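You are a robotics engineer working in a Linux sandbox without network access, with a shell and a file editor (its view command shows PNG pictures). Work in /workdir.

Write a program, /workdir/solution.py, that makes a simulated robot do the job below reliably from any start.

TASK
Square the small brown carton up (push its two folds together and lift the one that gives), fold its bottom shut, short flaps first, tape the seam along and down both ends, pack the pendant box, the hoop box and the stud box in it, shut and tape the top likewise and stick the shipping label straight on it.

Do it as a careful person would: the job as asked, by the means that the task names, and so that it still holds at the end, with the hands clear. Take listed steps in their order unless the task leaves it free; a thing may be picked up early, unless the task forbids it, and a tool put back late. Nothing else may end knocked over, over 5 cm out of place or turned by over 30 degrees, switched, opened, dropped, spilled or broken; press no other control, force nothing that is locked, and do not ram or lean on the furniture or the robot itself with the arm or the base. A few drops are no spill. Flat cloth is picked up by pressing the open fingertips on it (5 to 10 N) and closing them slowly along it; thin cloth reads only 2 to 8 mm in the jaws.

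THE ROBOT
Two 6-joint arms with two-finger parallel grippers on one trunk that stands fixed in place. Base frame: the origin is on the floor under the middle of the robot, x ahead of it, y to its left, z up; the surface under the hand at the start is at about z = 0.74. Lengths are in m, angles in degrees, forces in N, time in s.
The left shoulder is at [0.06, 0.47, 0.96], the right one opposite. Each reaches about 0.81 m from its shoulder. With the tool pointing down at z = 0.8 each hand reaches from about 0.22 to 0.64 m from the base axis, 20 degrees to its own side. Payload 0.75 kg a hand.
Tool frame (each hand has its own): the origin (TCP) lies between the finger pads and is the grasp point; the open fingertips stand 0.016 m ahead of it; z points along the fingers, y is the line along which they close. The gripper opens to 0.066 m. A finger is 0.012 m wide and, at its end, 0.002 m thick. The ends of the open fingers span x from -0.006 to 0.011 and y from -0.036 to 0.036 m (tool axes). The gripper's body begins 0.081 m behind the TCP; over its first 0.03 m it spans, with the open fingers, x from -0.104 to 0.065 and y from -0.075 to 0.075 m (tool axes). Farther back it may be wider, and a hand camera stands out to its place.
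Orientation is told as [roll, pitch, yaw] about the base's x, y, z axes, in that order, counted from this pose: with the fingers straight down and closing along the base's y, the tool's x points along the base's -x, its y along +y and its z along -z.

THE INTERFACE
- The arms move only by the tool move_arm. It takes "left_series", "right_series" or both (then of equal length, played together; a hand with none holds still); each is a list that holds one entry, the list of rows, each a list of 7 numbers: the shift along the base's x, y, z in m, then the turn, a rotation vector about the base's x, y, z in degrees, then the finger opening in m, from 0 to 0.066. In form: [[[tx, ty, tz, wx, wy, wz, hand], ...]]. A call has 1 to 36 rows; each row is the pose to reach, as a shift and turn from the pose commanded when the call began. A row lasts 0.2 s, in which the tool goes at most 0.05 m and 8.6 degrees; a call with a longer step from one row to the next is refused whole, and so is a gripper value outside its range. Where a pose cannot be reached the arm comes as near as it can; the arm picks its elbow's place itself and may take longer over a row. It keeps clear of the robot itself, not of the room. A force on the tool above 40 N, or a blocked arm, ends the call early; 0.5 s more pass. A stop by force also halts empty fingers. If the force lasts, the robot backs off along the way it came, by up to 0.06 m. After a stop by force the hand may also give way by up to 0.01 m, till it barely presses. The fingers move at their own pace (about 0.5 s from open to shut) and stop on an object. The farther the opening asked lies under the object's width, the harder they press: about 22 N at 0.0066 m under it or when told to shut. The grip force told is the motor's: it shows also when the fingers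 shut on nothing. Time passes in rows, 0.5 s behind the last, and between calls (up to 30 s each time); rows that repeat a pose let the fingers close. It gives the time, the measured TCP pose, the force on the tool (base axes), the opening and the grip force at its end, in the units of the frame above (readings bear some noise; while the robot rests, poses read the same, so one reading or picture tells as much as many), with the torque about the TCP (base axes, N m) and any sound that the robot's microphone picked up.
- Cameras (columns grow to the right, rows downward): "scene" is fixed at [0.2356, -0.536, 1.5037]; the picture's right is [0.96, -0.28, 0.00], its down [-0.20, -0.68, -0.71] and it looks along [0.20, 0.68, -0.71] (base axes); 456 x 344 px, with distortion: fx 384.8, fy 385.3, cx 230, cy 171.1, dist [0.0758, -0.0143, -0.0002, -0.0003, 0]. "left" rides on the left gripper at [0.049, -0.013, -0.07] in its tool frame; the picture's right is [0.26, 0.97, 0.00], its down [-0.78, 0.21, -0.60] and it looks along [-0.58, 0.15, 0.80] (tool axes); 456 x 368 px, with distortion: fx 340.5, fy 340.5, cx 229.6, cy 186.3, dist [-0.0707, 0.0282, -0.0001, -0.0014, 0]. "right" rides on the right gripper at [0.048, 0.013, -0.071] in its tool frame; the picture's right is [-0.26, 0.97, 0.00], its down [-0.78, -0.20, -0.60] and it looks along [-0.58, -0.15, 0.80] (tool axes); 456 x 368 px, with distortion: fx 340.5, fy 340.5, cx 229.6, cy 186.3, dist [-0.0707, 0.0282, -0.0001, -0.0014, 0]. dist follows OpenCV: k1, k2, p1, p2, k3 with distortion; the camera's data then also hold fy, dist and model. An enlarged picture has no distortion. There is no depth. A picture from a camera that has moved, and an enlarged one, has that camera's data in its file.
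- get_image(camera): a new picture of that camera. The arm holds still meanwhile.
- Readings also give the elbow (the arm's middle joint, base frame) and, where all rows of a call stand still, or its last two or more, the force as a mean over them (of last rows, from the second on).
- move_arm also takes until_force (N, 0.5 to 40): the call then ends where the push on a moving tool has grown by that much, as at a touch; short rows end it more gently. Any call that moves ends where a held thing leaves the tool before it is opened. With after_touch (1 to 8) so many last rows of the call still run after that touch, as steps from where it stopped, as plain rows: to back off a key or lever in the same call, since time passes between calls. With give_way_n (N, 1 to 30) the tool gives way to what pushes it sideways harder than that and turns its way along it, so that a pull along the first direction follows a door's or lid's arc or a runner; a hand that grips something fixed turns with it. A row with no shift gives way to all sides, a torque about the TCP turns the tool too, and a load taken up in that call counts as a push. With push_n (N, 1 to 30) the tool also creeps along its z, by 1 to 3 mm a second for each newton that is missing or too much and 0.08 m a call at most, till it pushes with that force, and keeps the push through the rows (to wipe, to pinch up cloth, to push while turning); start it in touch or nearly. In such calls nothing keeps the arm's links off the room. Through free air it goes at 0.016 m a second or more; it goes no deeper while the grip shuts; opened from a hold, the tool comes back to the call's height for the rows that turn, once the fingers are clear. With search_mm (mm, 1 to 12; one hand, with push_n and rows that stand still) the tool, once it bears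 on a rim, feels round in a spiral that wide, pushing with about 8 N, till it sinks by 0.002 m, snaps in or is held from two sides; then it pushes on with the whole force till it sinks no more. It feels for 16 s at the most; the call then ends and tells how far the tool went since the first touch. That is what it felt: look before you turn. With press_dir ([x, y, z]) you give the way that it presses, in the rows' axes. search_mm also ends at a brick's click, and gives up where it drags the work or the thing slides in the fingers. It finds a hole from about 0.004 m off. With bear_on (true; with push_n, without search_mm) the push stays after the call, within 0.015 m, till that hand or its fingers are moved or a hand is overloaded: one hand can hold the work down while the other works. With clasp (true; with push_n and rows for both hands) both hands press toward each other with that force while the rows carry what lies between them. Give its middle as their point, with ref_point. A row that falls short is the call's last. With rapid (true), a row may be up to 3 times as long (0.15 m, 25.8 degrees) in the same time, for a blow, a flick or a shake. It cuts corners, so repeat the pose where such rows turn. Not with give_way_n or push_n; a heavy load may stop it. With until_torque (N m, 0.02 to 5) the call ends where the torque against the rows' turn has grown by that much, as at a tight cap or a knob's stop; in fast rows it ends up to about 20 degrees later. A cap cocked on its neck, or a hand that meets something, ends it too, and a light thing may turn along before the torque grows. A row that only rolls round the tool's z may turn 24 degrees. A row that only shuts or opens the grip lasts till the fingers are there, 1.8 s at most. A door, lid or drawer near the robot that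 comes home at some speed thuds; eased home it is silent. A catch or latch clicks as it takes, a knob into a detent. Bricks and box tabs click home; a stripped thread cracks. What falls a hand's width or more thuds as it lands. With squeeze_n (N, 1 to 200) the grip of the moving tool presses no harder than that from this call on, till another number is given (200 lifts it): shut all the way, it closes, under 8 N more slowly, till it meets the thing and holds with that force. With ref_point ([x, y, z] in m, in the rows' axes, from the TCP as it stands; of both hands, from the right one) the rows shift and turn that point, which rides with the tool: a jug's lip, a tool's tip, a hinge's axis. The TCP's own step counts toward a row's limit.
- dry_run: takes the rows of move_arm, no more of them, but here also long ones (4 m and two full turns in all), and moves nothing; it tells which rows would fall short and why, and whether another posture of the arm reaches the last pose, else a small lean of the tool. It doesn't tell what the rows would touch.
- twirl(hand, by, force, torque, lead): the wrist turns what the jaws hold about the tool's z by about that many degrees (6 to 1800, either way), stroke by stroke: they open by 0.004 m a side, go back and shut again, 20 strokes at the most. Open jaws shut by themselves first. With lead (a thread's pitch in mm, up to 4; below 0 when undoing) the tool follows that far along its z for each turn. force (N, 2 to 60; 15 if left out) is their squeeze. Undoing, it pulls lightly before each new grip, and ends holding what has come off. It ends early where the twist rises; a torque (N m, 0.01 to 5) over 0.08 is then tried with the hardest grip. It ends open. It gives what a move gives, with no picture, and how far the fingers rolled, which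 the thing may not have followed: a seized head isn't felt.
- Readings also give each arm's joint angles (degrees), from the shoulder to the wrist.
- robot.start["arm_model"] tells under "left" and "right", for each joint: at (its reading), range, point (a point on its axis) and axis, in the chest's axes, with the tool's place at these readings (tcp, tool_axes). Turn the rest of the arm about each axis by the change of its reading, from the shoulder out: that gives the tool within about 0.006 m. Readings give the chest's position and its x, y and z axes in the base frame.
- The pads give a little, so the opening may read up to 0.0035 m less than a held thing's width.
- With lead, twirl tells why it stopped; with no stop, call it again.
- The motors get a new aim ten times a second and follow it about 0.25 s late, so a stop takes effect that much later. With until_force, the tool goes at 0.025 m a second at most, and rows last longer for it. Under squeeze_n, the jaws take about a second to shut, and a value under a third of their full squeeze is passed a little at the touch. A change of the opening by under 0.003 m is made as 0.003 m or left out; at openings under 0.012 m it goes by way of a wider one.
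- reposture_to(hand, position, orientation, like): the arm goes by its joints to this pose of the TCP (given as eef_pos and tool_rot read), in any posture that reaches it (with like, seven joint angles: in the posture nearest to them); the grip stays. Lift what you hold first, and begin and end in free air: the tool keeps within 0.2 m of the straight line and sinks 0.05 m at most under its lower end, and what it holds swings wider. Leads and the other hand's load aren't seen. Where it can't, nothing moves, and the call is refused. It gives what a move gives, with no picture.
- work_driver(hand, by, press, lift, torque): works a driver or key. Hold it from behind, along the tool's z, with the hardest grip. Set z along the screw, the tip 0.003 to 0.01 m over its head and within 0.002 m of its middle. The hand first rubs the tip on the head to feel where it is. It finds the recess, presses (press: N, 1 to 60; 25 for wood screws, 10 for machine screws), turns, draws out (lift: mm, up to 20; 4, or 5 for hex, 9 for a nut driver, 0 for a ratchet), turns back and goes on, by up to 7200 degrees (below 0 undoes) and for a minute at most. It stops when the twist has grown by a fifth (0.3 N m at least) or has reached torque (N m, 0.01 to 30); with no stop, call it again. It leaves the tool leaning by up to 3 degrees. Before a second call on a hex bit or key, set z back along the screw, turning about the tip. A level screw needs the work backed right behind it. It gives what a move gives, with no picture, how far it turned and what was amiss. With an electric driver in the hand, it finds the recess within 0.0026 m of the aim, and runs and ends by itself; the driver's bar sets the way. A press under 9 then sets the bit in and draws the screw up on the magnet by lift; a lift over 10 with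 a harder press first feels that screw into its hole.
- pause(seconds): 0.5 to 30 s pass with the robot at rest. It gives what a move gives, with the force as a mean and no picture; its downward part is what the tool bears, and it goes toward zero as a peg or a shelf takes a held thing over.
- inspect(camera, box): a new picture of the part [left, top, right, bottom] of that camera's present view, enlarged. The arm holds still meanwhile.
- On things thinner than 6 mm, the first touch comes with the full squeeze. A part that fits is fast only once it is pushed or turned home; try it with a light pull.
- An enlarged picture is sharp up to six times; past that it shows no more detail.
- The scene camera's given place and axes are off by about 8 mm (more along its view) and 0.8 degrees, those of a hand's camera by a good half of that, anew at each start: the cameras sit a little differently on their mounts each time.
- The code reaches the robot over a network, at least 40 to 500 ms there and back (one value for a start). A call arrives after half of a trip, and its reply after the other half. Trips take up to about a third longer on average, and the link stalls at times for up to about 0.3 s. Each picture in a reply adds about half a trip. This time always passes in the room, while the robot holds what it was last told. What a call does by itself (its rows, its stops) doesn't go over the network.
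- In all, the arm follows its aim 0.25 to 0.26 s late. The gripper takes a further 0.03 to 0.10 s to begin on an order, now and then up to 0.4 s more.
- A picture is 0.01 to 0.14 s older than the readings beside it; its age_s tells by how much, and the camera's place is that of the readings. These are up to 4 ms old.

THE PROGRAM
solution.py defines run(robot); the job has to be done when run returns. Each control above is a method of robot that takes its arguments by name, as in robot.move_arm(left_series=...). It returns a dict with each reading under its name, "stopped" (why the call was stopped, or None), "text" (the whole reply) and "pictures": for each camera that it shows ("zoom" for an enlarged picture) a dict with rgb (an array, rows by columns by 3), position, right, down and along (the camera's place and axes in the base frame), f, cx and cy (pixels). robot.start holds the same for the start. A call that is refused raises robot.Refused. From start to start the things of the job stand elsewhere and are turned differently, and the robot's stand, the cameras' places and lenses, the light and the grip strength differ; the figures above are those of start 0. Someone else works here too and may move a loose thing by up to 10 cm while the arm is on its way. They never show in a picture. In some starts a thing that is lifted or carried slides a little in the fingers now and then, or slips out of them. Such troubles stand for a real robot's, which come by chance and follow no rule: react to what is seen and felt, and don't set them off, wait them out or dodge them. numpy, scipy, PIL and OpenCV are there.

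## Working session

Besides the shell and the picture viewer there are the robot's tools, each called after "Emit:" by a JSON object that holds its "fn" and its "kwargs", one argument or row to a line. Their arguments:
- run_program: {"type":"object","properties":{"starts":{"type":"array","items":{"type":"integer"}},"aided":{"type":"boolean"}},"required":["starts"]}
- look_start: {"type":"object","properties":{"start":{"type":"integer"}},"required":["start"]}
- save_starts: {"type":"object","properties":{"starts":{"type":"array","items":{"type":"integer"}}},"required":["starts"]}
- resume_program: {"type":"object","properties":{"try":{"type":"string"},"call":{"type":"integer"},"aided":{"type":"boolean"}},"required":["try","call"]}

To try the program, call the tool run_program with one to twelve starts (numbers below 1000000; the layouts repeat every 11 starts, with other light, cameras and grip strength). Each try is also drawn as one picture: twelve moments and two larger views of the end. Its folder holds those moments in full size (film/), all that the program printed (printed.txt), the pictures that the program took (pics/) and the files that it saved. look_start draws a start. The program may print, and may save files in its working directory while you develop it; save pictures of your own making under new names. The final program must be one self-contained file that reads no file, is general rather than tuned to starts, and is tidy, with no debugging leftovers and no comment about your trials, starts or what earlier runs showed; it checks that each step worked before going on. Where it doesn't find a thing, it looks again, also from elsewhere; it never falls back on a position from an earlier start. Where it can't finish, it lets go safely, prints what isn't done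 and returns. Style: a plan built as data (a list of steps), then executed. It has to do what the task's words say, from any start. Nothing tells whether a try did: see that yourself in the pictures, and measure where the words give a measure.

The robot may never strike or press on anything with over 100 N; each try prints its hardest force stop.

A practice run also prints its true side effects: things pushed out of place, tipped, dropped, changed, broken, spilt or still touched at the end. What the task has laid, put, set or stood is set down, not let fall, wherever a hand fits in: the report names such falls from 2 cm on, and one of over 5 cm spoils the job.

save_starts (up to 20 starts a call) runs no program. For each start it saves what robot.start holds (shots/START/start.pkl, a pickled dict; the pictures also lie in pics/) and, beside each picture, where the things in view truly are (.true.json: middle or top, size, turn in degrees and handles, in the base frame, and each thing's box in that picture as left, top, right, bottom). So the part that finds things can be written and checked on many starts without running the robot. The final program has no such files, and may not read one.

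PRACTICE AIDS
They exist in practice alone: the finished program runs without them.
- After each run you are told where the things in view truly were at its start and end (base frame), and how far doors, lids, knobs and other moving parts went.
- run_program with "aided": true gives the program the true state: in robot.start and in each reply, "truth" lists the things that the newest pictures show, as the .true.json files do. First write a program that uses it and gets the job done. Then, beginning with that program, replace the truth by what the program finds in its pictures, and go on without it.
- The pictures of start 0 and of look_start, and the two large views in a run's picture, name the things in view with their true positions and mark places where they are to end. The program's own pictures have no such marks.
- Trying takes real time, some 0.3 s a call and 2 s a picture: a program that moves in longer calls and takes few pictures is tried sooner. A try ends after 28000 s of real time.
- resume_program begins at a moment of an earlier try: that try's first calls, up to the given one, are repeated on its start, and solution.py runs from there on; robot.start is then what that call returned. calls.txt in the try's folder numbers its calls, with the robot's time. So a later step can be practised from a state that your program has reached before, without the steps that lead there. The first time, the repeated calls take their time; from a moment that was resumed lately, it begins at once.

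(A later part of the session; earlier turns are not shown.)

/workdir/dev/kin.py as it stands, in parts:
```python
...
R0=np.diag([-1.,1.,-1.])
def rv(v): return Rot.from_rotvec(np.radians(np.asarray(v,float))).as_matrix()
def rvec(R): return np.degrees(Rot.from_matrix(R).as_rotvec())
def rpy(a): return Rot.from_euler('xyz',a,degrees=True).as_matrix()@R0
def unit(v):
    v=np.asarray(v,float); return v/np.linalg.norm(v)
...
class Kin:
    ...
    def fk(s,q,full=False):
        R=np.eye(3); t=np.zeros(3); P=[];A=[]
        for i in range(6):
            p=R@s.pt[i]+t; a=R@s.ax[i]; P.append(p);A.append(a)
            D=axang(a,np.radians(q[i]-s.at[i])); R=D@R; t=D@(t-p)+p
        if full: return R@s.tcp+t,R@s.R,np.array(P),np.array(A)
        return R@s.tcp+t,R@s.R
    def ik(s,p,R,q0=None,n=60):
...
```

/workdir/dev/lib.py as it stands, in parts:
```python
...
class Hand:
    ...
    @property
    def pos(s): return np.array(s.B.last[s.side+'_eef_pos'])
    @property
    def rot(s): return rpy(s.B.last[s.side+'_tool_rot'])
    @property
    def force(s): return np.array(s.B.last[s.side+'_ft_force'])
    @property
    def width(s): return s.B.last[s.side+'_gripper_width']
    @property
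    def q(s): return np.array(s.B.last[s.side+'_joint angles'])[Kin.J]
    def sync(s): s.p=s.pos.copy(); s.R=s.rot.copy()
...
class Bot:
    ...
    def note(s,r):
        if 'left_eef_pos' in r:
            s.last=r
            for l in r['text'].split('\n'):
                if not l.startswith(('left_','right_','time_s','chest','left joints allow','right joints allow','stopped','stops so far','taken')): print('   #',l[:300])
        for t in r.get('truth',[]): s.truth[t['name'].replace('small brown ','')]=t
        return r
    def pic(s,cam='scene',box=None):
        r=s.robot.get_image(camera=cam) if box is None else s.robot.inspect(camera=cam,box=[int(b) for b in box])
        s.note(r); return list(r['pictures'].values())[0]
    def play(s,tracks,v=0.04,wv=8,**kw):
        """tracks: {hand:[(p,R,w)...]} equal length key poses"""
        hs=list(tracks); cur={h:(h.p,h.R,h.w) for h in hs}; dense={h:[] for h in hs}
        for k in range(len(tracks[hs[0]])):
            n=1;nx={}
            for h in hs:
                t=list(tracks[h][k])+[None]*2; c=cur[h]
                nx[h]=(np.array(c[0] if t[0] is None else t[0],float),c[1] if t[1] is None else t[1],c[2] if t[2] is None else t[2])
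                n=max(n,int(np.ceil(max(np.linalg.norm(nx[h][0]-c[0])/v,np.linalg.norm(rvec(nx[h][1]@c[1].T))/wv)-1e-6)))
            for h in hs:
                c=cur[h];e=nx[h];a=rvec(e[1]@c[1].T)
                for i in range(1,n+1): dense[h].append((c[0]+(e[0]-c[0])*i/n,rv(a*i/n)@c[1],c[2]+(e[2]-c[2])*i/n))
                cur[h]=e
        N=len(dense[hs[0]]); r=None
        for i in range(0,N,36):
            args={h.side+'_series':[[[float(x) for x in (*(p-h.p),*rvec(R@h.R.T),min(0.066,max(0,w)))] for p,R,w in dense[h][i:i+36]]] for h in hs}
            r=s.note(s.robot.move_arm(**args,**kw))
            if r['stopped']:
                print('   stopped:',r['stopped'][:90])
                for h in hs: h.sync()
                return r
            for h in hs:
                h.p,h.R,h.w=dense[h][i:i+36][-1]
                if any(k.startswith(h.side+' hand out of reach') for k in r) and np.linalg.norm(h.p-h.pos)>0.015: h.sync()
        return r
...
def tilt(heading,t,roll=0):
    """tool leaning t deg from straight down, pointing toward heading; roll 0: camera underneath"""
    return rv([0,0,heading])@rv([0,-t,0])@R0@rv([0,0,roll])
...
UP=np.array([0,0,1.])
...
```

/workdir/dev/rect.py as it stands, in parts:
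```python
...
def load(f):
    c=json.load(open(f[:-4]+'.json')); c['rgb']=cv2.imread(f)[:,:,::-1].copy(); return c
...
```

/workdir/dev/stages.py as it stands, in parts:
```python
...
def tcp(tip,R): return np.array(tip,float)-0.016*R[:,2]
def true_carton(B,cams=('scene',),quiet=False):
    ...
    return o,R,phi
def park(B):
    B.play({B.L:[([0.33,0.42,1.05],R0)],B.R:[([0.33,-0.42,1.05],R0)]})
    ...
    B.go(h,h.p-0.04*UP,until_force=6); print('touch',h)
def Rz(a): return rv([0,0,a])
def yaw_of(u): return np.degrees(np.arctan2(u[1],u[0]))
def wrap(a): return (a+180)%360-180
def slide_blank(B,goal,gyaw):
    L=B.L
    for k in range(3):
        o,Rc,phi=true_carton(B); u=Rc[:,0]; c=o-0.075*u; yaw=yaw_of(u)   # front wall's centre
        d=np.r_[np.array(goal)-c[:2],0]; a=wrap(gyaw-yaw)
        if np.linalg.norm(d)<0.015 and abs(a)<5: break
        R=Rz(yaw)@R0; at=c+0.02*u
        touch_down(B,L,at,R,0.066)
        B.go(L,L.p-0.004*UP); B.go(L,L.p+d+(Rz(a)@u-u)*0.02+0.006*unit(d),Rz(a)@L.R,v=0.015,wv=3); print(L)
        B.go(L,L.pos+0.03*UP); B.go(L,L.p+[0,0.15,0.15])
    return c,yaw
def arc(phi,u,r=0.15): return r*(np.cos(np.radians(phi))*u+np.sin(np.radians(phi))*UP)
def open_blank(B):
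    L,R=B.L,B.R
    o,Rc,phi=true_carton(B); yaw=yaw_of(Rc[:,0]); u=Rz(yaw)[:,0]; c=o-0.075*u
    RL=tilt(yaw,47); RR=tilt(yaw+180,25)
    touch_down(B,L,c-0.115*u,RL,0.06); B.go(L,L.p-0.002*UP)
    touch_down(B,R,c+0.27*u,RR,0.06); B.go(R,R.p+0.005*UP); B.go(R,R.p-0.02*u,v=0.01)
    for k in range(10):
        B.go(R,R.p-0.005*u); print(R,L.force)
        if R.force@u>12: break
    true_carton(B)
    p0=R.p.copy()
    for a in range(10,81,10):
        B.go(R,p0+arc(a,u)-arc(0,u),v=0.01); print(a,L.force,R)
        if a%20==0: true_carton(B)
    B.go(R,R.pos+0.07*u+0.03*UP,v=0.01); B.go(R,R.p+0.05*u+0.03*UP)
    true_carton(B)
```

```bash
cd /workdir
cat > dev/core.py <<'E'
from kin import *
import re, cv2
T=0.74; UP=np.array([0,0,1.])
SLACK=0.9*np.array([.35,.57,.55,.3,.28,.4])
class Hand:
    def __init__(s,B,side):
        s.B=B; s.side=side; s.kin=Kin(B.robot.start,side)
        s.cp,s.cR=s.pos,s.rot; s.way=np.zeros(6); s.sag=np.zeros(6); s.w=min(0.066,max(0,s.width)); s.sync()
    @property
    def pos(s): return np.array(s.B.last[s.side+'_eef_pos'])
    @property
    def rot(s): return rpy(s.B.last[s.side+'_tool_rot'])
    @property
    def force(s): return np.array(s.B.last[s.side+'_ft_force'])
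    @property
    def width(s): return s.B.last[s.side+'_gripper_width']
    @property
    def q(s): return np.array(s.B.last[s.side+'_joint angles'])[Kin.J]
    @property
    def dp(s): return s.pos-s.p
    def sync(s): s.p,s.R=s.pos,s.rot; s.qd=s.kin.ik(s.p,s.R,s.q)[0]
    def trim(s):
        """at rest in free air: what is left between command and reading is sag"""
        s.qd=s.kin.ik(s.pos,s.rot,s.q)[0]; qc,e=s.kin.ik(s.cp,s.cR,s.qd)
        if e<1e-3: s.sag=np.clip(s.qd-qc+SLACK*s.way,-4,4)
    def commands(s,poses):
        out=[]; q,way=s.qd,s.way
        for p,R,w in poses:
            q1,e=s.kin.ik(p,R,q,12); way=np.clip(way+(q1-q)/0.06,-1,1); q=q1
            if e>0.003: print('   !! unreachable',s.side,p.round(3),q.round(0),round(e,3))
            (a,A),(b,Bm)=s.kin.fk(q),s.kin.fk(q+SLACK*way-s.sag)
            out.append((p+b-a,Bm@A.T@R,w,p,R,q,way))
        return out
    def __repr__(s): return f"{s.side[0]} {s.pos} dp {np.round(s.dp*1000,1)} dR {np.round(rvec(s.rot@s.R.T),1)} F {s.force} w {s.width}"
class Bot:
    def __init__(s,robot):
        s.robot=robot; s.last=robot.start; s.truth={}; s.n=0
        s.note(robot.start); s.L=Hand(s,'left'); s.R=Hand(s,'right')
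    def note(s,r):
        if 'left_eef_pos' in r:
            s.last=r
            for l in r['text'].split('\n'):
                if not l.startswith(('left_','right_','time_s','chest','left joints allow','right joints allow','stopped','stops so far','taken')): print('   #',l[:200])
        for t in r.get('truth',[]): s.truth[t['name'].replace('small brown ','')]=t
        return r
    def pic(s,cam='scene',box=None):
        r=s.robot.get_image(camera=cam) if box is None else s.robot.inspect(camera=cam,box=[int(b) for b in box])
        s.n+=1; s.note(r); return list(r['pictures'].values())[0]
    def play(s,tracks,v=0.035,wv=6.5,free=False,**kw):
        hs=list(tracks); cur={h:(h.p,h.R,h.w) for h in hs}; dense={h:[] for h in hs}
        for k in range(max(len(t) for t in tracks.values())):
            n=1;nx={}
            for h in hs:
                t=list(tracks[h][min(k,len(tracks[h])-1)])+[None]*2; c=cur[h]
                nx[h]=(np.array(c[0] if t[0] is None else t[0],float),c[1] if t[1] is None else t[1],c[2] if t[2] is None else t[2])
                n=max(n,int(np.ceil(max(np.linalg.norm(nx[h][0]-c[0])/v,np.linalg.norm(rvec(nx[h][1]@c[1].T))/wv)-1e-6)))
            for h in hs:
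                c=cur[h];e=nx[h];a=rvec(e[1]@c[1].T)
                for i in range(1,n+1): dense[h].append((c[0]+(e[0]-c[0])*i/n,rv(a*i/n)@c[1],c[2]+(e[2]-c[2])*i/n))
                cur[h]=e
        rows={h:h.commands(dense[h]) for h in hs}
        for h in hs:
            prev=(h.cp,h.cR)
            for i,c in enumerate(rows[h]):
                d=c[0]-prev[0]; a=rvec(c[1]@prev[1].T)
                prev=(prev[0]+d*min(1,0.049/max(np.linalg.norm(d),1e-9)),rv(a*min(1,8.4/max(np.linalg.norm(a),1e-9)))@prev[1]); rows[h][i]=prev+c[2:]
        for i in range(0,len(rows[hs[0]]),36):
            part={h:rows[h][i:i+36] for h in hs}
            args={h.side+'_series':[[[float(x) for x in (*(c[0]-h.cp),*rvec(c[1]@h.cR.T),min(0.066,max(0,c[2])))] for c in part[h]]] for h in hs}
            s.n+=1; r=s.note(s.robot.move_arm(**args,**kw))
            if r['stopped']:
                if 'as much as was asked' not in r['stopped']: print('   stopped:',r['stopped'][:200])
                m=re.search(r'row (\d+)',r['stopped']); k=int(m.group(1))-1 if m else 0
                for h in hs:
                    c=part[h][min(k,len(part[h])-1)]; h.w=c[2]
                    if "on the row's line" in r['stopped']:
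                        a=part[h][k-1][0] if k else h.cp; d=c[0]-a
                        h.cp=a+d*((h.pos-a)@d)/max(d@d,1e-12); h.cR=c[1]; h.way=c[6]
                    else: h.cp,h.cR=h.pos,h.rot; h.way=np.zeros(6)
                    h.sync()
                return r
            for h in hs:
                h.cp,h.cR,h.w,h.p,h.R,h.qd,h.way=part[h][-1]
                if any(k.startswith(h.side+' hand out of reach') for k in r) and np.linalg.norm(h.p-h.pos)>0.015:
                    print('   short',h); h.cp,h.cR=h.pos,h.rot; h.sync()
        if free:
            for h in hs: h.trim()
        return r
    def go(s,h,p=None,R=None,w=None,**kw): return s.play({h:[(p,R,w)]},**kw)
    def fly(s,h,*poses,**kw): return s.play({h:list(poses)},free=True,**kw)
    def joints(s,h,qs,w=None,**kw):
        q=h.qd; P=[]
        for q1 in qs:
            n=int(abs(q1-q).max()/5)+1
            P+=[(*h.kin.fk(q+(q1-q)*k/n),w) for k in range(1,n+1)]; q=q1
        return s.play({h:P},**kw)
    def jump(s,h,p,R,like=None):
        a=Rot.from_matrix(R@R0.T).as_euler('xyz',degrees=True)
        kw={} if like is None else {'like':[float(x) for x in np.insert(like,2,0)]}
        s.n+=1; s.note(s.robot.reposture_to(hand=h.side,position=[float(x) for x in p],orientation=[float(x) for x in a],**kw))
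        h.cp,h.cR=np.array(p,float),R; h.way=np.zeros(6); h.trim(); h.p,h.R=h.cp,R
    def mark(s,name):
        """saves the state, for resuming"""
        print('== mark',name,'call',s.n,'t',s.last['time_s'])
        pickle.dump({'n':s.n,'truth':s.truth,**{h.side:{k:getattr(h,k) for k in ('cp','cR','way','sag','w','p','R','qd')} for h in (s.L,s.R)},'memo':getattr(s,'memo',{})},open(f'mark_{name}.pkl','wb'))
    def restore(s,run,name):
        d=pickle.load(open(f'/workdir/runs/{run}/mark_{name}.pkl','rb')); s.truth=d['truth']; s.memo=d['memo']
        for h in (s.L,s.R): h.__dict__.update(d[h.side])
E
python3 - <<'E'
import re
s=open('/workdir/dev/lib.py').read()
i=s.index("CAM={")
open('/workdir/dev/util.py','w').write("from core import *\n"+s[i:])
t=open('/workdir/dev/stages.py').read()
a=t.index('def tcp'); b=t.index('def park')
open('/workdir/dev/st.py','w').write("from util import *\n"+t[a:b]+'''
def Rz(a): return rv([0,0,a])
def yaw_of(u): return np.degrees(np.arctan2(u[1],u[0]))
def wrap(a): return (a+180)%360-180
def arc(phi,u,r=0.15): return r*(np.cos(np.radians(phi))*u+np.sin(np.radians(phi))*UP)
def park(B): B.play({B.L:[([0.33,0.42,1.05],R0)],B.R:[([0.33,-0.42,1.05],R0)]},free=True)
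def move_box(B,h,name,dest,yaw):
    t=B.truth[name]; y=(t['yaw']-(45 if h.side=='right' else -45)+90)%180-90+(45 if h.side=='right' else -45)
    R=Rz(y)@R0; p=np.array(t['centre'])+0.007*UP
    B.fly(h,(p+0.12*UP,R,0.066),(p+0.05*UP,)); B.go(h,p,v=0.02); B.go(h,w=0); print(name,h)
    R1=Rz(yaw)@R0; d=np.array([*dest,p[2]])
    B.fly(h,(p+0.12*UP,),(d+0.12*UP,R1),(d+0.03*UP,)); B.go(h,d-0.002*UP,v=0.012); print(h); B.go(h,w=0.066); B.fly(h,(d+0.12*UP,))
def touch_down(B,h,tip,R,w,z=T):
    p=tcp([tip[0],tip[1],z+0.025],R)
    B.fly(h,(p+0.06*UP,R,w),(p,)); B.go(h,p-0.045*UP,until_force=8); print('touch',h)
def slide_blank(B,goal,gyaw):
    L=B.L
    for k in range(3):
        o,Rc,phi=true_carton(B); u=Rc[:,0]; c=o-0.075*u; yaw=yaw_of(u)
        d=np.r_[np.array(goal)-c[:2],0]; a=wrap(gyaw-yaw)
        if np.linalg.norm(d)<0.02 and abs(a)<6: break
        touch_down(B,L,c+0.02*u,Rz(yaw)@R0,0.066,T+0.01)
        B.go(L,L.p-0.004*UP); B.go(L,L.p+d+(Rz(a)@u-u)*0.02+0.004*unit(d),Rz(a)@L.R,v=0.015,wv=3); print(L)
        B.fly(L,(L.pos+0.03*UP,),(L.pos+[0,0.15,0.18],))
def open_blank(B):
    L,R=B.L,B.R
    o,Rc,phi=true_carton(B); yaw=yaw_of(Rc[:,0]); u=Rz(yaw)[:,0]; c=o-0.075*u
    touch_down(B,L,c-0.12*u,tilt(yaw,20),0); B.go(L,L.p-0.002*UP)
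    touch_down(B,R,c+0.27*u,tilt(yaw+180,15),0); B.go(R,R.p+0.002*UP); B.go(R,R.p-0.025*u,v=0.01); print(R)
    for k in range(10):
        B.go(R,R.p-0.004*u); print(R,L.force)
        if R.dp@u>0.006: break
    true_carton(B)
    p0=R.p-0.008*u
    for a in range(10,61,10):
        t=20+max(0,a-30)*0.6
        B.play({R:[(p0+arc(a,u)-arc(0,u),tilt(yaw+180,15+a*0.3))],L:[(L.p+0.016*(L.R[:,2]-tilt(yaw,t)[:,2]),tilt(yaw,t))]},v=0.01); print(a,L.force,R)
        if a%20==0: true_carton(B)
''')
E
cat > solution.py <<'E'
import sys,time; sys.path.insert(0,'/workdir/dev')
from st import *
def run(robot):
    B=Bot(robot); L,R=B.L,B.R; B.scene=robot.start['pictures']['scene']
    move_box(B,R,'pendant box',[0.29,-0.56],0)
    move_box(B,R,'stud box',[0.29,-0.47],0)
    park(B)
    slide_blank(B,[0.35,0.12],-90); B.mark('slid')
    open_blank(B); B.mark('open')
E
```

```text
(no output)
```

Emit:
{"fn": "run_program", "kwargs": {
  "starts": [7],
  "aided": true
}}

```text
start 7: the program ran to its end; ended at 66 s after 41 calls; force stops 0; side effects: none; picture: runs/020_start7/film.png
truly, at the start (base frame, m): pendant box middle [0.26, -0.044, 0.757], turned 0.0 degrees; small brown carton inside top [0.33, 0.275, 0.818], turned -90.0 degrees; hoop box middle [0.549, 0.082, 0.757], turned -180.0 degrees; stud box middle [0.413, -0.146, 0.757], turned 34.0 degrees; shipping label middle [0.563, -0.05, 0.815], turned -90.0 degrees; small brown carton right wall middle [0.37, 0.1, 0.744], turned to 2.0 degrees (shut 90.0, open 0.0); small brown carton left wall middle [0.37, 0.3, 0.748], turned to 2.0 degrees (shut 90.0, open 0.0); small brown carton back wall middle [0.37, 0.125, 0.751], turned to 178.0 degrees (shut 90.0, open 0.0); small brown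 carton right bottom flap middle [0.29, 0.1, 0.744], turned to -0.0 degrees (shut 90.0, open 0.0); small brown carton left top flap middle [0.45, 0.3, 0.748], turned to 0.0 degrees (shut 90.0, open 0.0); small brown carton front top flap middle [0.454, 0.275, 0.742], turned to 0.0 degrees (shut 90.0, open 0.0); small brown carton back bottom flap middle [0.286, 0.125, 0.751], turned to 0.0 degrees (shut 90.0, open 0.0); small brown carton right top flap middle [0.45, 0.1, 0.744], turned to -0.0 degrees (shut 90.0, open 0.0); small brown carton left bottom flap middle [0.29, 0.3, 0.748], turned to 0.0 degrees (shut 90.0, open 0.0); small brown carton back top flap middle [0.454, 0.125, 0.751], turned to 0.0 degrees (shut 90.0, open 0.0); small brown carton front bottom flap middle [0.286, 0.275, 0.742], turned to 0.0 degrees (shut 90.0, open 0.0)
truly, at the end (base frame, m): small brown carton inside top [0.311, 0.13, 0.818], turned -92.0 degrees; hoop box middle [0.549, 0.082, 0.757], turned -180.0 degrees; shipping label middle [0.563, -0.05, 0.815], turned -90.0 degrees; small brown carton left wall middle [0.351, 0.153, 0.748], turned to 2.0 degrees (shut 90.0, open 0.0); small brown carton left bottom flap middle [0.271, 0.157, 0.748], turned to 0.0 degrees (shut 90.0, open 0.0); small brown carton back wall middle [0.344, -0.021, 0.751], turned to 178.0 degrees (shut 90.0, open 0.0); small brown carton left top flap middle [0.431, 0.15, 0.748], turned to 0.0 degrees (shut 90.0, open 0.0); small brown carton back bottom flap middle [0.261, -0.018, 0.751], turned to 0.0 degrees (shut 90.0, open 0.0); small brown carton front bottom flap middle [0.267, 0.132, 0.742], turned to 0.1 degrees (shut 90.0, open 0.0); small brown carton front top flap middle [0.434, 0.125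, 0.742], turned to 0.1 degrees (shut 90.0, open 0.0); small brown carton back top flap middle [0.428, -0.025, 0.751], turned to 0.0 degrees (shut 90.0, open 0.0); red tape gun middle [0.404, 0.504, 0.769], turned 10.0 degrees; label feeder middle [0.601, -0.05, 0.777], turned -90.0 degrees; black fan pendant middle [0.505, -0.315, 0.77], turned -90.0 degrees; gold fan pendant middle [0.541, -0.315, 0.77], turned -90.0 degrees; copper fan pendant middle [0.577, -0.315, 0.77], turned -90.0 degrees
truly, parts that move: small brown carton right wall turns from 90 (shut) to 0 (open) degrees: 2 at the start, 2 to 2 on the way, 2 at the end; small brown carton left wall turns from 90 (shut) to 0 (open) degrees: 2 at the start, 2 to 2 on the way, 2 at the end; small brown carton back wall turns from 90 (shut) to 0 (open) degrees: 178 at the start, 178 to 178 on the way, 178 at the end; small brown carton right bottom flap turns from 90 (shut) to 0 (open) degrees: -0 at the start, -0 to -0 on the way, -0 at the end; small brown carton left top flap turns from 90 (shut) to 0 (open) degrees: 0 at the start, 0 to 0 on the way, 0 at the end; small brown carton front top flap turns from 90 (shut) to 0 (open) degrees: 0 at the start, 0 to 0.1 on the way, 0.1 at the end; small brown carton back bottom flap turns from 90 (shut) to 0 (open) degrees: 0 at the start, 0 to 0 on the way, 0 at the end; small brown carton right top flap turns from 90 (shut) to 0 (open) degrees: -0 at the start, -0 to -0 on the way, -0 at the end
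 dp [ 2.5 -3.9 -3.6] dR [ 0.   0.2 -0.3] F [-0.4  2.1  5.1] w 0.056
r [ 0.2894 -0.5568  0.7616] dp [-0.6  3.2 -0.4] dR [ 0.3 -0.2  0.2] F [ 0.9 -0.8  0.3] w 0.056
stud box r [ 0.4122 -0.1489  0.7619] dp [-0.8 -2.9 -2.1] dR [-0.1  0.4 -0. ] F [-2.4 -2.7  3.7] w 0.0548
r [ 0.2876 -0.4676  0.7602] dp [-2.4  2.4 -1.8] dR [ 0.3 -0.2  0.6] F [-0.5  0.3 12.8] w 0.0548
  t30.1 carton [0.37  0.2   0.746] u [-0. -1.  0.] v [ 1. -0. -0.] phi 2.0 bB:0 fB:0 ft:0 lB:0 lt:0
touch l [0.3711 0.2525 0.7671] dp [0. 0. 0.] dR [0. 0. 0.] F [-2.3  2.4  1.5] w 0.066
l [0.3548 0.0954 0.7648] dp [4.2 1.8 1.7] dR [-0.2 -0.2  0.9] F [-3.1  9.5  7.8] w 0.066
  t42.4 carton [0.35  0.04  0.746] u [ 0.01 -1.    0.  ] v [ 1.    0.01 -0.  ] phi 2.0 bB:0 bt:0 fB:0 ft:0 lB:0 lt:0
== mark slid call 22 t 42.4
  t42.4 carton [0.35  0.04  0.746] u [ 0.01 -1.    0.  ] v [ 1.    0.01 -0.  ] phi 2.0 bB:0 bt:0 fB:0 ft:0 lB:0 lt:0
touch l [0.3475 0.2414 0.756 ] dp [0. 0. 0.] dR [0. 0. 0.] F [-1.4  1.7  2.2] w 0.0
touch r [ 0.3465 -0.1609  0.7605] dp [0. 0. 0.] dR [0. 0. 0.] F [-0.4 -0.3  0.2] w 0.0
r [ 0.3463 -0.1523  0.7603] dp [ -0.  -16.4  -2.2] dR [-1.   0.9 -0.6] F [ -6.4 -20.7  20.4] w 0.0
r [ 0.3467 -0.1471  0.7604] dp [  0.4 -15.2  -2.1] dR [-0.9  0.7 -0.4] F [ -5.6 -16.5  15.2] w 0.0 [ 0.4  0.4 -1. ]
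  t57.0 carton [0.35  0.04  0.746] u [ 0.01 -1.    0.  ] v [ 1.    0.01 -0.  ] phi 2.0 bB:0 bt:0 fB:0 ft:0 lB:0 lt:0 rt:-0
10 [-2.   0.8 -1. ] r [ 0.3357 -0.1256  0.7808] dp [-10.5  -4.   -7.7] dR [-1.   0.9  0.8] F [ 6.3  6.6 -4.2] w 0.0
20 [ 1.9 -0.6 -0.6] r [ 0.3348 -0.1209  0.8028] dp [-11.4  -6.  -11. ] dR [-1.3  1.4  0.7] F [ 2.8  3.6 -4.6] w 0.0
  t59.8 carton [0.347 0.053 0.746] u [-0.04 -1.    0.  ] v [ 1.   -0.04 -0.  ] phi 2.0 bB:0 bt:0 fB:0 ft:0 lB:0 lt:0 rt:-0
30 [ 1.6 -0.2 -0.9] r [ 0.3378 -0.1071  0.8283] dp [-8.3 -3.3 -9.2] dR [-0.9  0.8  0.5] F [-0.9 -0.8 -5. ] w 0.0
40 [ 0.8 -2.3  6.3] r [ 0.3381 -0.0915  0.8472] dp [ -7.9  -2.7 -11.7] dR [-1.4  0.7  0.7] F [-0.6 -1.4 -5.7] w 0.0
  t62.6 carton [0.347 0.053 0.746] u [-0.04 -1.    0.  ] v [ 1.   -0.04 -0.  ] phi 2.0 bB:0 bt:0 fB:0 ft:0 lB:0 lt:0 rt:-0
50 [ 0.5 -2.9 12.1] r [ 0.3382 -0.0736  0.866 ] dp [ -7.7  -3.3 -11.4] dR [-1.5  0.5  0.8] F [-0.4 -0.3 -5.2] w 0.0
60 [-0.7 -1.9 16.7] r [ 0.3386 -0.0502  0.8823] dp [ -7.2  -1.3 -10.1] dR [-1.2  0.8  0.3] F [-6.1 -7.3  0.1] w 0.0
  t65.5 carton [0.347 0.053 0.746] u [-0.04 -1.    0.  ] v [ 1.   -0.04 -0.  ] phi 2.0 bB:0 bt:0 fB:0 ft:0 lB:0 lt:0 rt:-0
== mark open call 41 t 65.5
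```

```bash
cd /workdir; cat > solution.py <<'E'
import sys,time; sys.path.insert(0,'/workdir/dev')
from st import *
def run(robot):
    B=Bot(robot); L,R=B.L,B.R; B.restore('020_start7','slid')
    def pr(s):
        qc=R.kin.ik(R.cp,R.cR,R.qd)[0]; qm=R.kin.ik(R.pos,R.rot,R.qd)[0]
        print(s,(R.dp*1000).round(1),'way',R.way.round(0),'qm-qc',(qm-qc).round(2),'sag',R.sag.round(2),R.force)
    Q=tilt(90,15); p=tcp([0.35,-0.165,T+0.025],Q)
    B.go(R,p+0.06*UP,Q,0); pr('a'); B.fly(R,(p,)); pr('down')
    for d in ([0,0.025,0],[0,0,0.02],[0,-0.025,0],[0,0,-0.02],[0.02,0,0],[-0.02,0,0]):
        B.go(R,R.p+d); pr(str(d))
    r=B.go(R,p-0.045*UP,until_force=8); print(r['stopped']); pr('touch')
    for d in ([0,0,0.02],[0,0.025,0],[0,-0.025,0],[0,0,0.02],[0,0,-0.02]):
        B.go(R,R.p+d); pr(str(d))
E
```

```text
(no output)
```

Emit:
{"fn": "resume_program", "kwargs": {
  "try": "020_start7",
  "call": 22
}}

```text
start 7: the program ran to its end; ended at 59 s after 14 calls; force stops 0; side effects: none; picture: runs/021_start7/film.png
truly, at the start (base frame, m): pendant box middle [0.26, -0.044, 0.757], turned 0.0 degrees; small brown carton inside top [0.33, 0.275, 0.818], turned -90.0 degrees; hoop box middle [0.549, 0.082, 0.757], turned -180.0 degrees; stud box middle [0.413, -0.146, 0.757], turned 34.0 degrees; shipping label middle [0.563, -0.05, 0.815], turned -90.0 degrees; small brown carton right wall middle [0.37, 0.1, 0.744], turned to 2.0 degrees (shut 90.0, open 0.0); small brown carton left wall middle [0.37, 0.3, 0.748], turned to 2.0 degrees (shut 90.0, open 0.0); small brown carton back wall middle [0.37, 0.125, 0.751], turned to 178.0 degrees (shut 90.0, open 0.0); small brown carton right bottom flap middle [0.29, 0.1, 0.744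], turned to -0.0 degrees (shut 90.0, open 0.0); small brown carton left top flap middle [0.45, 0.3, 0.748], turned to 0.0 degrees (shut 90.0, open 0.0); small brown carton front top flap middle [0.454, 0.275, 0.742], turned to 0.0 degrees (shut 90.0, open 0.0); small brown carton back bottom flap middle [0.286, 0.125, 0.751], turned to 0.0 degrees (shut 90.0, open 0.0); small brown carton right top flap middle [0.45, 0.1, 0.744], turned to -0.0 degrees (shut 90.0, open 0.0); small brown carton left bottom flap middle [0.29, 0.3, 0.748], turned to 0.0 degrees (shut 90.0, open 0.0); small brown carton back top flap middle [0.454, 0.125, 0.751], turned to 0.0 degrees (shut 90.0, open 0.0); small brown carton front bottom flap middle [0.286, 0.275, 0.742], turned to 0.0 degrees (shut 90.0, open 0.0)
truly, at the end (base frame, m): small brown carton inside top [0.31, 0.115, 0.818], turned -90.0 degrees; hoop box middle [0.549, 0.082, 0.757], turned -180.0 degrees; shipping label middle [0.563, -0.05, 0.815], turned -90.0 degrees; small brown carton right wall middle [0.351, -0.06, 0.744], turned to 2.0 degrees (shut 90.0, open 0.0); small brown carton back wall middle [0.35, -0.035, 0.751], turned to 178.0 degrees (shut 90.0, open 0.0); small brown carton right top flap middle [0.43, -0.059, 0.744], turned to -0.0 degrees (shut 90.0, open 0.0); small brown carton right bottom flap middle [0.271, -0.06, 0.744], turned to -0.0 degrees (shut 90.0, open 0.0); small brown carton back top flap middle [0.434, -0.034, 0.751], turned to 0.0 degrees (shut 90.0, open 0.0); small brown carton back bottom flap middle [0.267, -0.035, 0.751], turned to 0.0 degrees (shut 90.0, open 0.0); black fan pendant middle [0.505, -0.315, 0.77], turned -90.0 degrees; small brown carton left wall middle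 [0.349, 0.14, 0.748], turned to 2.0 degrees (shut 90.0, open 0.0); small brown carton left top flap middle [0.429, 0.141, 0.748], turned to 0.0 degrees (shut 90.0, open 0.0); small brown carton left bottom flap middle [0.269, 0.14, 0.748], turned to 0.0 degrees (shut 90.0, open 0.0); gold fan pendant middle [0.541, -0.315, 0.77], turned -90.0 degrees; small brown carton front top flap middle [0.433, 0.116, 0.742], turned to 0.1 degrees (shut 90.0, open 0.0); small brown carton front bottom flap middle [0.266, 0.115, 0.742], turned to 0.1 degrees (shut 90.0, open 0.0)
truly, parts that move: small brown carton right wall turns from 90 (shut) to 0 (open) degrees: 2 at the start, 2 to 2 on the way, 2 at the end; small brown carton left wall turns from 90 (shut) to 0 (open) degrees: 2 at the start, 2 to 2 on the way, 2 at the end; small brown carton back wall turns from 90 (shut) to 0 (open) degrees: 178 at the start, 178 to 178 on the way, 178 at the end; small brown carton right bottom flap turns from 90 (shut) to 0 (open) degrees: -0 at the start, -0 to -0 on the way, -0 at the end; small brown carton left top flap turns from 90 (shut) to 0 (open) degrees: 0 at the start, 0 to 0 on the way, 0 at the end; small brown carton front top flap turns from 90 (shut) to 0 (open) degrees: 0 at the start, 0 to 0.1 on the way, 0.1 at the end; small brown carton back bottom flap turns from 90 (shut) to 0 (open) degrees: 0 at the start, 0 to 0 on the way, 0 at the end; small brown carton right top flap turns from 90 (shut) to 0 (open) degrees: -0 at the start, -0 to -0 on the way, -0 at the end
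a [-8.2 -4.  -1.4] way [ 1.  1. -1.  1. -1. -1.] qm-qc [-0.61 -1.56  0.59  1.7   3.15 -1.45] sag [-0.3  -0.81 -0.5   1.5   1.28 -0.44] [-5.6 -4.8  1.6]
down [-12.3  -6.9   0.4] way [ 1.  1.  1.  1. -1. -1.] qm-qc [-0.54 -2.31  0.63  1.59  3.06 -1.49] sag [-0.22 -1.8   1.12  1.86  2.81 -1.85] [1.8 2.3 1.9]
[0, 0.025, 0] [ 1.8 -1.1 -1.8] way [ 1.  1. -1. -1. -1.  1.] qm-qc [-0.82 -2.05  1.62  2.38  2.71 -2.63] sag [-0.22 -1.8   1.12  1.86  2.81 -1.85] [-5.7 -5.4  2.7]
[0, 0, 0.02] [ 2.9  0.  -4.1] way [ 1. -1. -1. -1.  1.  1.] qm-qc [-0.86 -0.37  0.96  2.34  2.62 -2.44] sag [-0.22 -1.8   1.12  1.86  2.81 -1.85] [-1.4 -2.7 -4.8]
[0, -0.025, 0] [ 5.3  0.6 -4. ] way [-1. -1.  1.  1. -1. -1.] qm-qc [-0.46 -0.15 -0.35  2.17  3.05 -1.85] sag [-0.22 -1.8   1.12  1.86  2.81 -1.85] [ 6.5  5.7 -4.2]
[0, 0, -0.02] [ 4.4 -1.3 -1. ] way [-1.  1.  1.  1. -1. -1.] qm-qc [-0.4  -1.98  0.29  1.59  2.84 -1.09] sag [-0.22 -1.8   1.12  1.86  2.81 -1.85] [0.8 1.1 2.2]
[0.02, 0, 0] [ 2.6 -0.4 -2.8] way [-1.  1. -1. -1.  1. -1.] qm-qc [-0.16 -1.55  0.82  1.86  3.04 -1.5 ] sag [-0.22 -1.8   1.12  1.86  2.81 -1.85] [-3.9 -3.6  3.4]
[-0.02, 0, 0] [ 0.9  3.6 -3. ] way [ 1. -1.  1.  1. -1.  1.] qm-qc [-0.2  -0.39 -0.32  1.28  3.27 -1.51] sag [-0.22 -1.8   1.12  1.86  2.81 -1.85] [ 6.   4.5 -4.8]
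stopped in row 2 (right hand): the force on the tool changed by as much as was asked; the commanded pose now lies on the row's line, as far along as the tool got
touch [0. 0. 0.] way [ 1.  1. -1.  1. -1. -1.] qm-qc [-0.23  0.7  -1.56  1.97  2.76 -1.25] sag [-0.22 -1.8   1.12  1.86  2.81 -1.85] [-0.8 -1.   2. ]
[0, 0, 0.02] [  6.7   6.1 -11.6] way [ 1. -1. -1. -1.  1.  1.] qm-qc [-0.52  1.62 -0.82  2.24  2.42 -1.79] sag [-0.22 -1.8   1.12  1.86  2.81 -1.85] [-0.8 -1.3 -5. ]
[0, 0.025, 0] [ 6.1  7.8 -8.1] way [ 1.  1. -1. -1.  1.  1.] qm-qc [-0.35  0.03 -0.73  2.18  2.42 -1.49] sag [-0.22 -1.8   1.12  1.86  2.81 -1.85] [-5.9 -5.7  2. ]
[0, -0.025, 0] [10.4  5.4 -8.8] way [-1. -1.  1.  1. -1. -1.] qm-qc [-0.3   1.38 -2.1   1.59  3.17 -0.6 ] sag [-0.22 -1.8   1.12  1.86  2.81 -1.85] [ 5.9  5.4 -4.7]
[0, 0, 0.02] [10.4  5.  -8.8] way [-1. -1. -1. -1.  1.  1.] qm-qc [-0.25  1.44 -1.14  1.72  2.81 -1.13] sag [-0.22 -1.8   1.12  1.86  2.81 -1.85] [-1.5 -1.3 -5.5]
[0, 0, -0.02] [10.6  6.2 -4.6] way [-1.  1.  1.  1. -1. -1.] qm-qc [-0.29 -0.25 -2.02  1.68  3.4  -0.74] sag [-0.22 -1.8   1.12  1.86  2.81 -1.85] [1.7 1.6 3.6]
```

```bash
cd /workdir; sed -i 's/SLACK=0.9\*np.array(\[.35,.57,.55,.3,.28,.4\])/SLACK=np.array([.25,.68,.55,.22,.18,.35])/' dev/core.py
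python3 - <<'E'
s=open('/workdir/dev/st.py').read()
i=s.index('def open_blank')
s=s[:i]+'''def begin(B):
    for h in (B.L,B.R): B.jump(h,h.pos+0.02*UP,R0)
def creep(B,h,rows,**kw):
    """a pushing call: the robot moves its own aim, so learn where it is afterwards"""
    r=B.play({h:rows},**kw); return r
def open_blank(B):
    L,R=B.L,B.R
    o,Rc,phi=true_carton(B); yaw=yaw_of(Rc[:,0]); u=Rz(yaw)[:,0]; c=o-0.075*u
    touch_down(B,L,c-0.12*u,tilt(yaw,20),0); B.go(L,L.p-0.002*UP); print(L)
    touch_down(B,R,c+0.27*u,tilt(yaw+180,15),0); z=R.pos[2]; B.go(R,R.p+0.004*UP); print(R)
    for k in range(14):
        B.go(R,R.p-0.005*u+(z+0.004-R.pos[2])*0.7*UP); print(R,L.force)
        if R.dp@u>0.007: break
    true_carton(B)
    p0=R.p-0.005*u
    for a in range(10,61,10):
        t=20+max(0,a-30)*0.6
        B.play({R:[(p0+arc(a,u)-arc(0,u),tilt(yaw+180,15+a*0.3))],L:[(L.p+0.016*(L.R[:,2]-tilt(yaw,t)[:,2])+(t-20)*0.00003*UP,tilt(yaw,t))]},v=0.01); print(a,L.force,R)
        if a%20==0: true_carton(B)
'''
open('/workdir/dev/st.py','w').write(s)
E
cat > solution.py <<'E'
import sys,time; sys.path.insert(0,'/workdir/dev')
from st import *
def run(robot):
    B=Bot(robot); L,R=B.L,B.R; B.scene=robot.start['pictures']['scene']
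    begin(B)
    move_box(B,R,'pendant box',[0.29,-0.56],0)
    move_box(B,R,'stud box',[0.29,-0.47],0)
    park(B)
    slide_blank(B,[0.35,0.12],-90); B.mark('slid')
    open_blank(B); B.mark('open')
E
cat > dev/last.sh <<'E'
#!/bin/bash
D=$(ls -d /workdir/runs/* | tail -1); cut -c1-${2:-190} $D/printed.txt | tail -${1:-60}
E
chmod +x dev/last.sh
```

```text
(no output)
```

Emit:
{"fn": "run_program", "kwargs": {
  "starts": [7],
  "aided": true
}}

```text
start 7: the program ran to its end; ended at 83 s after 57 calls; force stops 0; side effects: order carton right is still touched; order carton back is still touched; order carton left is still touched; picture: runs/022_start7/film.png
truly, at the start (base frame, m): pendant box middle [0.26, -0.044, 0.757], turned 0.0 degrees; small brown carton inside top [0.33, 0.275, 0.818], turned -90.0 degrees; hoop box middle [0.549, 0.082, 0.757], turned -180.0 degrees; stud box middle [0.413, -0.146, 0.757], turned 34.0 degrees; shipping label middle [0.563, -0.05, 0.815], turned -90.0 degrees; small brown carton right wall middle [0.37, 0.1, 0.744], turned to 2.0 degrees (shut 90.0, open 0.0); small brown carton left wall middle [0.37, 0.3, 0.748], turned to 2.0 degrees (shut 90.0, open 0.0); small brown carton back wall middle [0.37, 0.125, 0.751], turned to 178.0 degrees (shut 90.0, open 0.0); small brown carton right bottom flap middle [0.29, 0.1, 0.744], turned to -0.0 degrees (shut 90.0, open 0.0); small brown carton left top flap middle [0.45, 0.3, 0.748], turned to 0.0 degrees (shut 90.0, open 0.0); small brown carton front top flap middle [0.454, 0.275, 0.742], turned to 0.0 degrees (shut 90.0, open 0.0); small brown carton back bottom flap middle [0.286, 0.125, 0.751], turned to 0.0 degrees (shut 90.0, open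 0.0); small brown carton right top flap middle [0.45, 0.1, 0.744], turned to -0.0 degrees (shut 90.0, open 0.0); small brown carton left bottom flap middle [0.29, 0.3, 0.748], turned to 0.0 degrees (shut 90.0, open 0.0); small brown carton back top flap middle [0.454, 0.125, 0.751], turned to 0.0 degrees (shut 90.0, open 0.0); small brown carton front bottom flap middle [0.286, 0.275, 0.742], turned to 0.0 degrees (shut 90.0, open 0.0)
truly, at the end (base frame, m): hoop box middle [0.549, 0.082, 0.757], turned -180.0 degrees; shipping label middle [0.563, -0.05, 0.815], turned -90.0 degrees; small brown carton left wall middle [0.345, 0.214, 0.816], turned to 64.6 degrees (shut 90.0, open 0.0); small brown carton right wall middle [0.347, 0.011, 0.81], turned to 64.6 degrees (shut 90.0, open 0.0); small brown carton left top flap middle [0.425, 0.215, 0.816], turned to 0.0 degrees (shut 90.0, open 0.0); small brown carton back wall middle [0.346, 0.079, 0.882], turned to 115.4 degrees (shut 90.0, open 0.0); small brown carton left bottom flap middle [0.265, 0.213, 0.816], turned to 0.0 degrees (shut 90.0, open 0.0); small brown carton right bottom flap middle [0.268, 0.01, 0.81], turned to 0.0 degrees (shut 90.0, open 0.0); small brown carton right top flap middle [0.427, 0.012, 0.81], turned to -0.0 degrees (shut 90.0, open 0.0); small brown carton front top flap middle [0.429, 0.147, 0.744], turned to 0.1 degrees (shut 90.0, open 0.0); small brown carton back bottom flap middle [0.263, 0.078, 0.882], turned to 0.0 degrees (shut 90.0, open 0.0); small brown carton back top flap middle [0.43, 0.08, 0.882], turned to 0.0 degrees (shut 90.0, open 0.0); small brown carton front bottom flap middle [0.262, 0.145, 0.744], turned to 0.2 degrees (shut 90.0, open 0.0); red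 tape gun middle [0.404, 0.504, 0.769], turned 10.0 degrees; label feeder middle [0.601, -0.05, 0.777], turned -90.0 degrees; black fan pendant middle [0.505, -0.315, 0.77], turned -90.0 degrees
truly, parts that move: small brown carton right wall turns from 90 (shut) to 0 (open) degrees: 2 at the start, 2 to 64.6 on the way, 64.6 at the end; small brown carton left wall turns from 90 (shut) to 0 (open) degrees: 2 at the start, 2 to 64.6 on the way, 64.6 at the end; small brown carton back wall turns from 90 (shut) to 0 (open) degrees: 178 at the start, 115.4 to 178 on the way, 115.4 at the end; small brown carton right bottom flap turns from 90 (shut) to 0 (open) degrees: -0 at the start, -0 to -0 on the way, 0 at the end; small brown carton left top flap turns from 90 (shut) to 0 (open) degrees: 0 at the start, 0 to 0 on the way, 0 at the end; small brown carton front top flap turns from 90 (shut) to 0 (open) degrees: 0 at the start, 0 to 0.1 on the way, 0.1 at the end; small brown carton back bottom flap turns from 90 (shut) to 0 (open) degrees: 0 at the start, 0 to 0 on the way, 0 at the end; small brown carton right top flap turns from 90 (shut) to 0 (open) degrees: -0 at the start, -0 to -0 on the way, -0 at the end
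 13.2] w 0.0
touch r [ 0.3524 -0.1575  0.7604] dp [0. 0. 0.] dR [0. 0. 0.] F [0.1 0.7 0.7] w 0.0
r [ 0.351  -0.1576  0.7694] dp [-1.4 -0.1  5. ] dR [-0.1  0.3  0.4] F [-1.1 -0.3 -4. ] w 0.0
r [ 0.3491 -0.1519  0.7657] dp [-3.1  0.6  4.8] dR [-0.1  0.2  0.6] F [-5.5 -5.9  3.4] w 0.0 [-0.7  0.2  3.3]
r [ 0.3485 -0.1475  0.7638] dp [-3.6  0.   3.8] dR [-0.2  0.3  0.6] F [-6.5 -7.   3.1] w 0.0 [-1.6  0.4  2.4]
r [ 0.3478 -0.1424  0.7643] dp [-4.1  0.1  3.9] dR [-0.2  0.5  0.3] F [-5.2 -6.2  2.4] w 0.0 [-1.   0.7  1.6]
r [ 0.3479 -0.1372  0.7633] dp [-3.9  0.3  2.8] dR [-0.2  0.5  0.3] F [-5.  -7.1  2.3] w 0.0 [-0.9  1.2  1.2]
r [ 0.3478 -0.1331  0.7646] dp [-3.8 -0.6  3.3] dR [-0.3  0.5  0.3] F [-5.6 -6.2  2.4] w 0.0 [-1.1  1.1  2.5]
r [ 0.3476 -0.1278  0.7645] dp [-3.9 -0.3  3.4] dR [-0.3  0.5  0.3] F [-4.8 -7.6  2.3] w 0.0 [ 0.1 -0.3  2.4]
r [ 0.3479 -0.1237  0.7643] dp [-3.4 -1.2  3.3] dR [-0.3  0.5  0.3] F [-5.6 -6.7  2. ] w 0.0 [-0.6  0.7  0.7]
r [ 0.3481 -0.1201  0.7643] dp [-3.1 -2.6  3.2] dR [-0.4  0.6  0.4] F [-5.7 -6.3  2.9] w 0.0 [ 0.2 -0.4  2.1]
r [ 0.3496 -0.1193  0.7629] dp [-1.4 -6.8  1.7] dR [-0.8  0.7 -0.1] F [ -6.5 -10.8   3.3] w 0.0 [0.2 1.4 2. ]
r [ 0.352  -0.1175  0.7629] dp [  1.1 -10.    0.7] dR [-0.9  0.7 -0.4] F [ -6.2 -12.2   3.8] w 0.0 [-0.2  2.9  1.4]
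  t74.7 carton [0.346 0.065 0.746] u [ 0. -1. -0.] v [1. 0. 0.] phi 2.0 bB:0 bt:0 fB:0 ft:0 lB:0 lt:0 rt:-0
10 [-0.2  5.   2.9] r [ 0.3517 -0.1138  0.7838] dp [  1.1 -13.6  -4.5] dR [-1.9  1.   0.2] F [ 5.8  0.3 -5. ] w 0.0
20 [-1.   6.1  3.8] r [ 0.3545 -0.1094  0.8123] dp [  4.1 -15.9  -1.2] dR [-1.6  0.9 -0.3] F [ 6.5 -1.3 -3. ] w 0.0
  t77.4 carton [0.348 0.071 0.769] u [ 0.01 -1.    0.06] v [1.   0.01 0.01] phi 11.1 bB:0 bt:0 fB:0 ft:0 lB:0 lt:0 rB:0 rt:-0
30 [0.  5.2 3.9] r [ 0.3538 -0.0931  0.8416] dp [  3.7 -10.7   4.4] dR [-1.1  0.5 -0.4] F [ 0.3 -6.2 -2.8] w 0.0
40 [1.  3.2 8.2] r [ 0.352  -0.0758  0.8629] dp [ 2.4 -8.4  4.3] dR [-0.6  0.2 -0.2] F [-0.6 -6.1 -3.1] w 0.0
  t80.2 carton [0.347 0.09  0.795] u [ 0.01 -1.   -0.01] v [ 1.    0.01 -0.  ] phi 42.8 bB:0 bt:0 fB:0 ft:0 lB:0 lt:0 rB:0 rt:-0
50 [-0.8  2.9 13.7] r [ 0.3505 -0.0552  0.8819] dp [ 1.4 -6.2  4.8] dR [-0.5 -0.2  0.2] F [ 0.2 -5.1 -2.2] w 0.0
60 [-1.3  2.7 16.4] r [ 0.3497 -0.033   0.896 ] dp [ 1.3 -5.4  3.9] dR [-0.4  0.1 -0. ] F [ -6.2 -10.1   2. ] w 0.0
  t82.9 carton [0.346 0.113 0.813] u [ 0.01 -1.   -0.02] v [ 1.    0.01 -0.  ] phi 64.6 bB:0 bt:0 fB:0 ft:0 lB:0 lt:0 rB:0 rt:-0
== mark open call 57 t 82.9
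```

```bash
cd /workdir; cat >> dev/st.py <<'E'
def hinge_of(B,quiet=False):
    o,Rc,phi=true_carton(B,quiet=quiet); yaw=yaw_of(Rc[:,0]); u=Rz(yaw)[:,0]
    h=o+0.1*u-0.5*arc(phi,u); h[2]=T+0.002
    return h,u,yaw,phi
def overbend(B,top):
    L,R=B.L,B.R
    h,u,yaw,phi=hinge_of(B)
    def pose(a,press,g=0.045):
        t=np.clip(90-a/2,35,70); Q=tilt(yaw+180,t,90); z=Q[:,2]
        depth=min(g/2/np.tan(np.radians(a/2)),0.04)
        return (h+arc(a,u,0.153)+(depth-0.016)*z-press*unit(arc(a,u)+(0.2*u if a<82 else 0)),Q,g)
    p,Q,g=pose(phi,0); B.fly(R,(p-0.07*Q[:,2],Q,g)); B.go(R,p,v=0.015); print(R); B.pic('right')
    for a in list(range(int(phi)+10,80,10))+[80]: B.play({R:[pose(a,0.004)]},v=0.015); print(a,R,L.force)
    true_carton(B); B.pic('right')
    B.play({R:[pose(85,0.006)]},v=0.015); print(R)
    B.fly(L,(L.pos-0.02*u+0.02*UP,),(L.pos-0.15*u+0.1*UP,)); true_carton(B)
    for a in list(range(95,top,10))+[top]: B.play({R:[pose(a,0.006)]},v=0.015); print(a,R)
    true_carton(B); B.pic('right')
    for a in range(top-10,75,-10): B.play({R:[pose(a,0.002)]},v=0.015)
    B.go(R,R.p-0.06*R.R[:,2]+0.03*u,v=0.015); true_carton(B)
E
cat > solution.py <<'E'
import sys,time; sys.path.insert(0,'/workdir/dev')
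from st import *
def run(robot):
    B=Bot(robot); L,R=B.L,B.R; B.restore('022_start7','open'); u=Rz(-90)[:,0]
    B.go(L,L.p+0.004*UP,tilt(-90,47))
    B.go(R,R.pos+0.06*u+0.01*UP,v=0.01); B.fly(R,(R.p+0.08*u,))
    true_carton(B); robot.pause(seconds=5); true_carton(B)
    overbend(B,135); B.mark('square')
E
```

```text
(no output)
```

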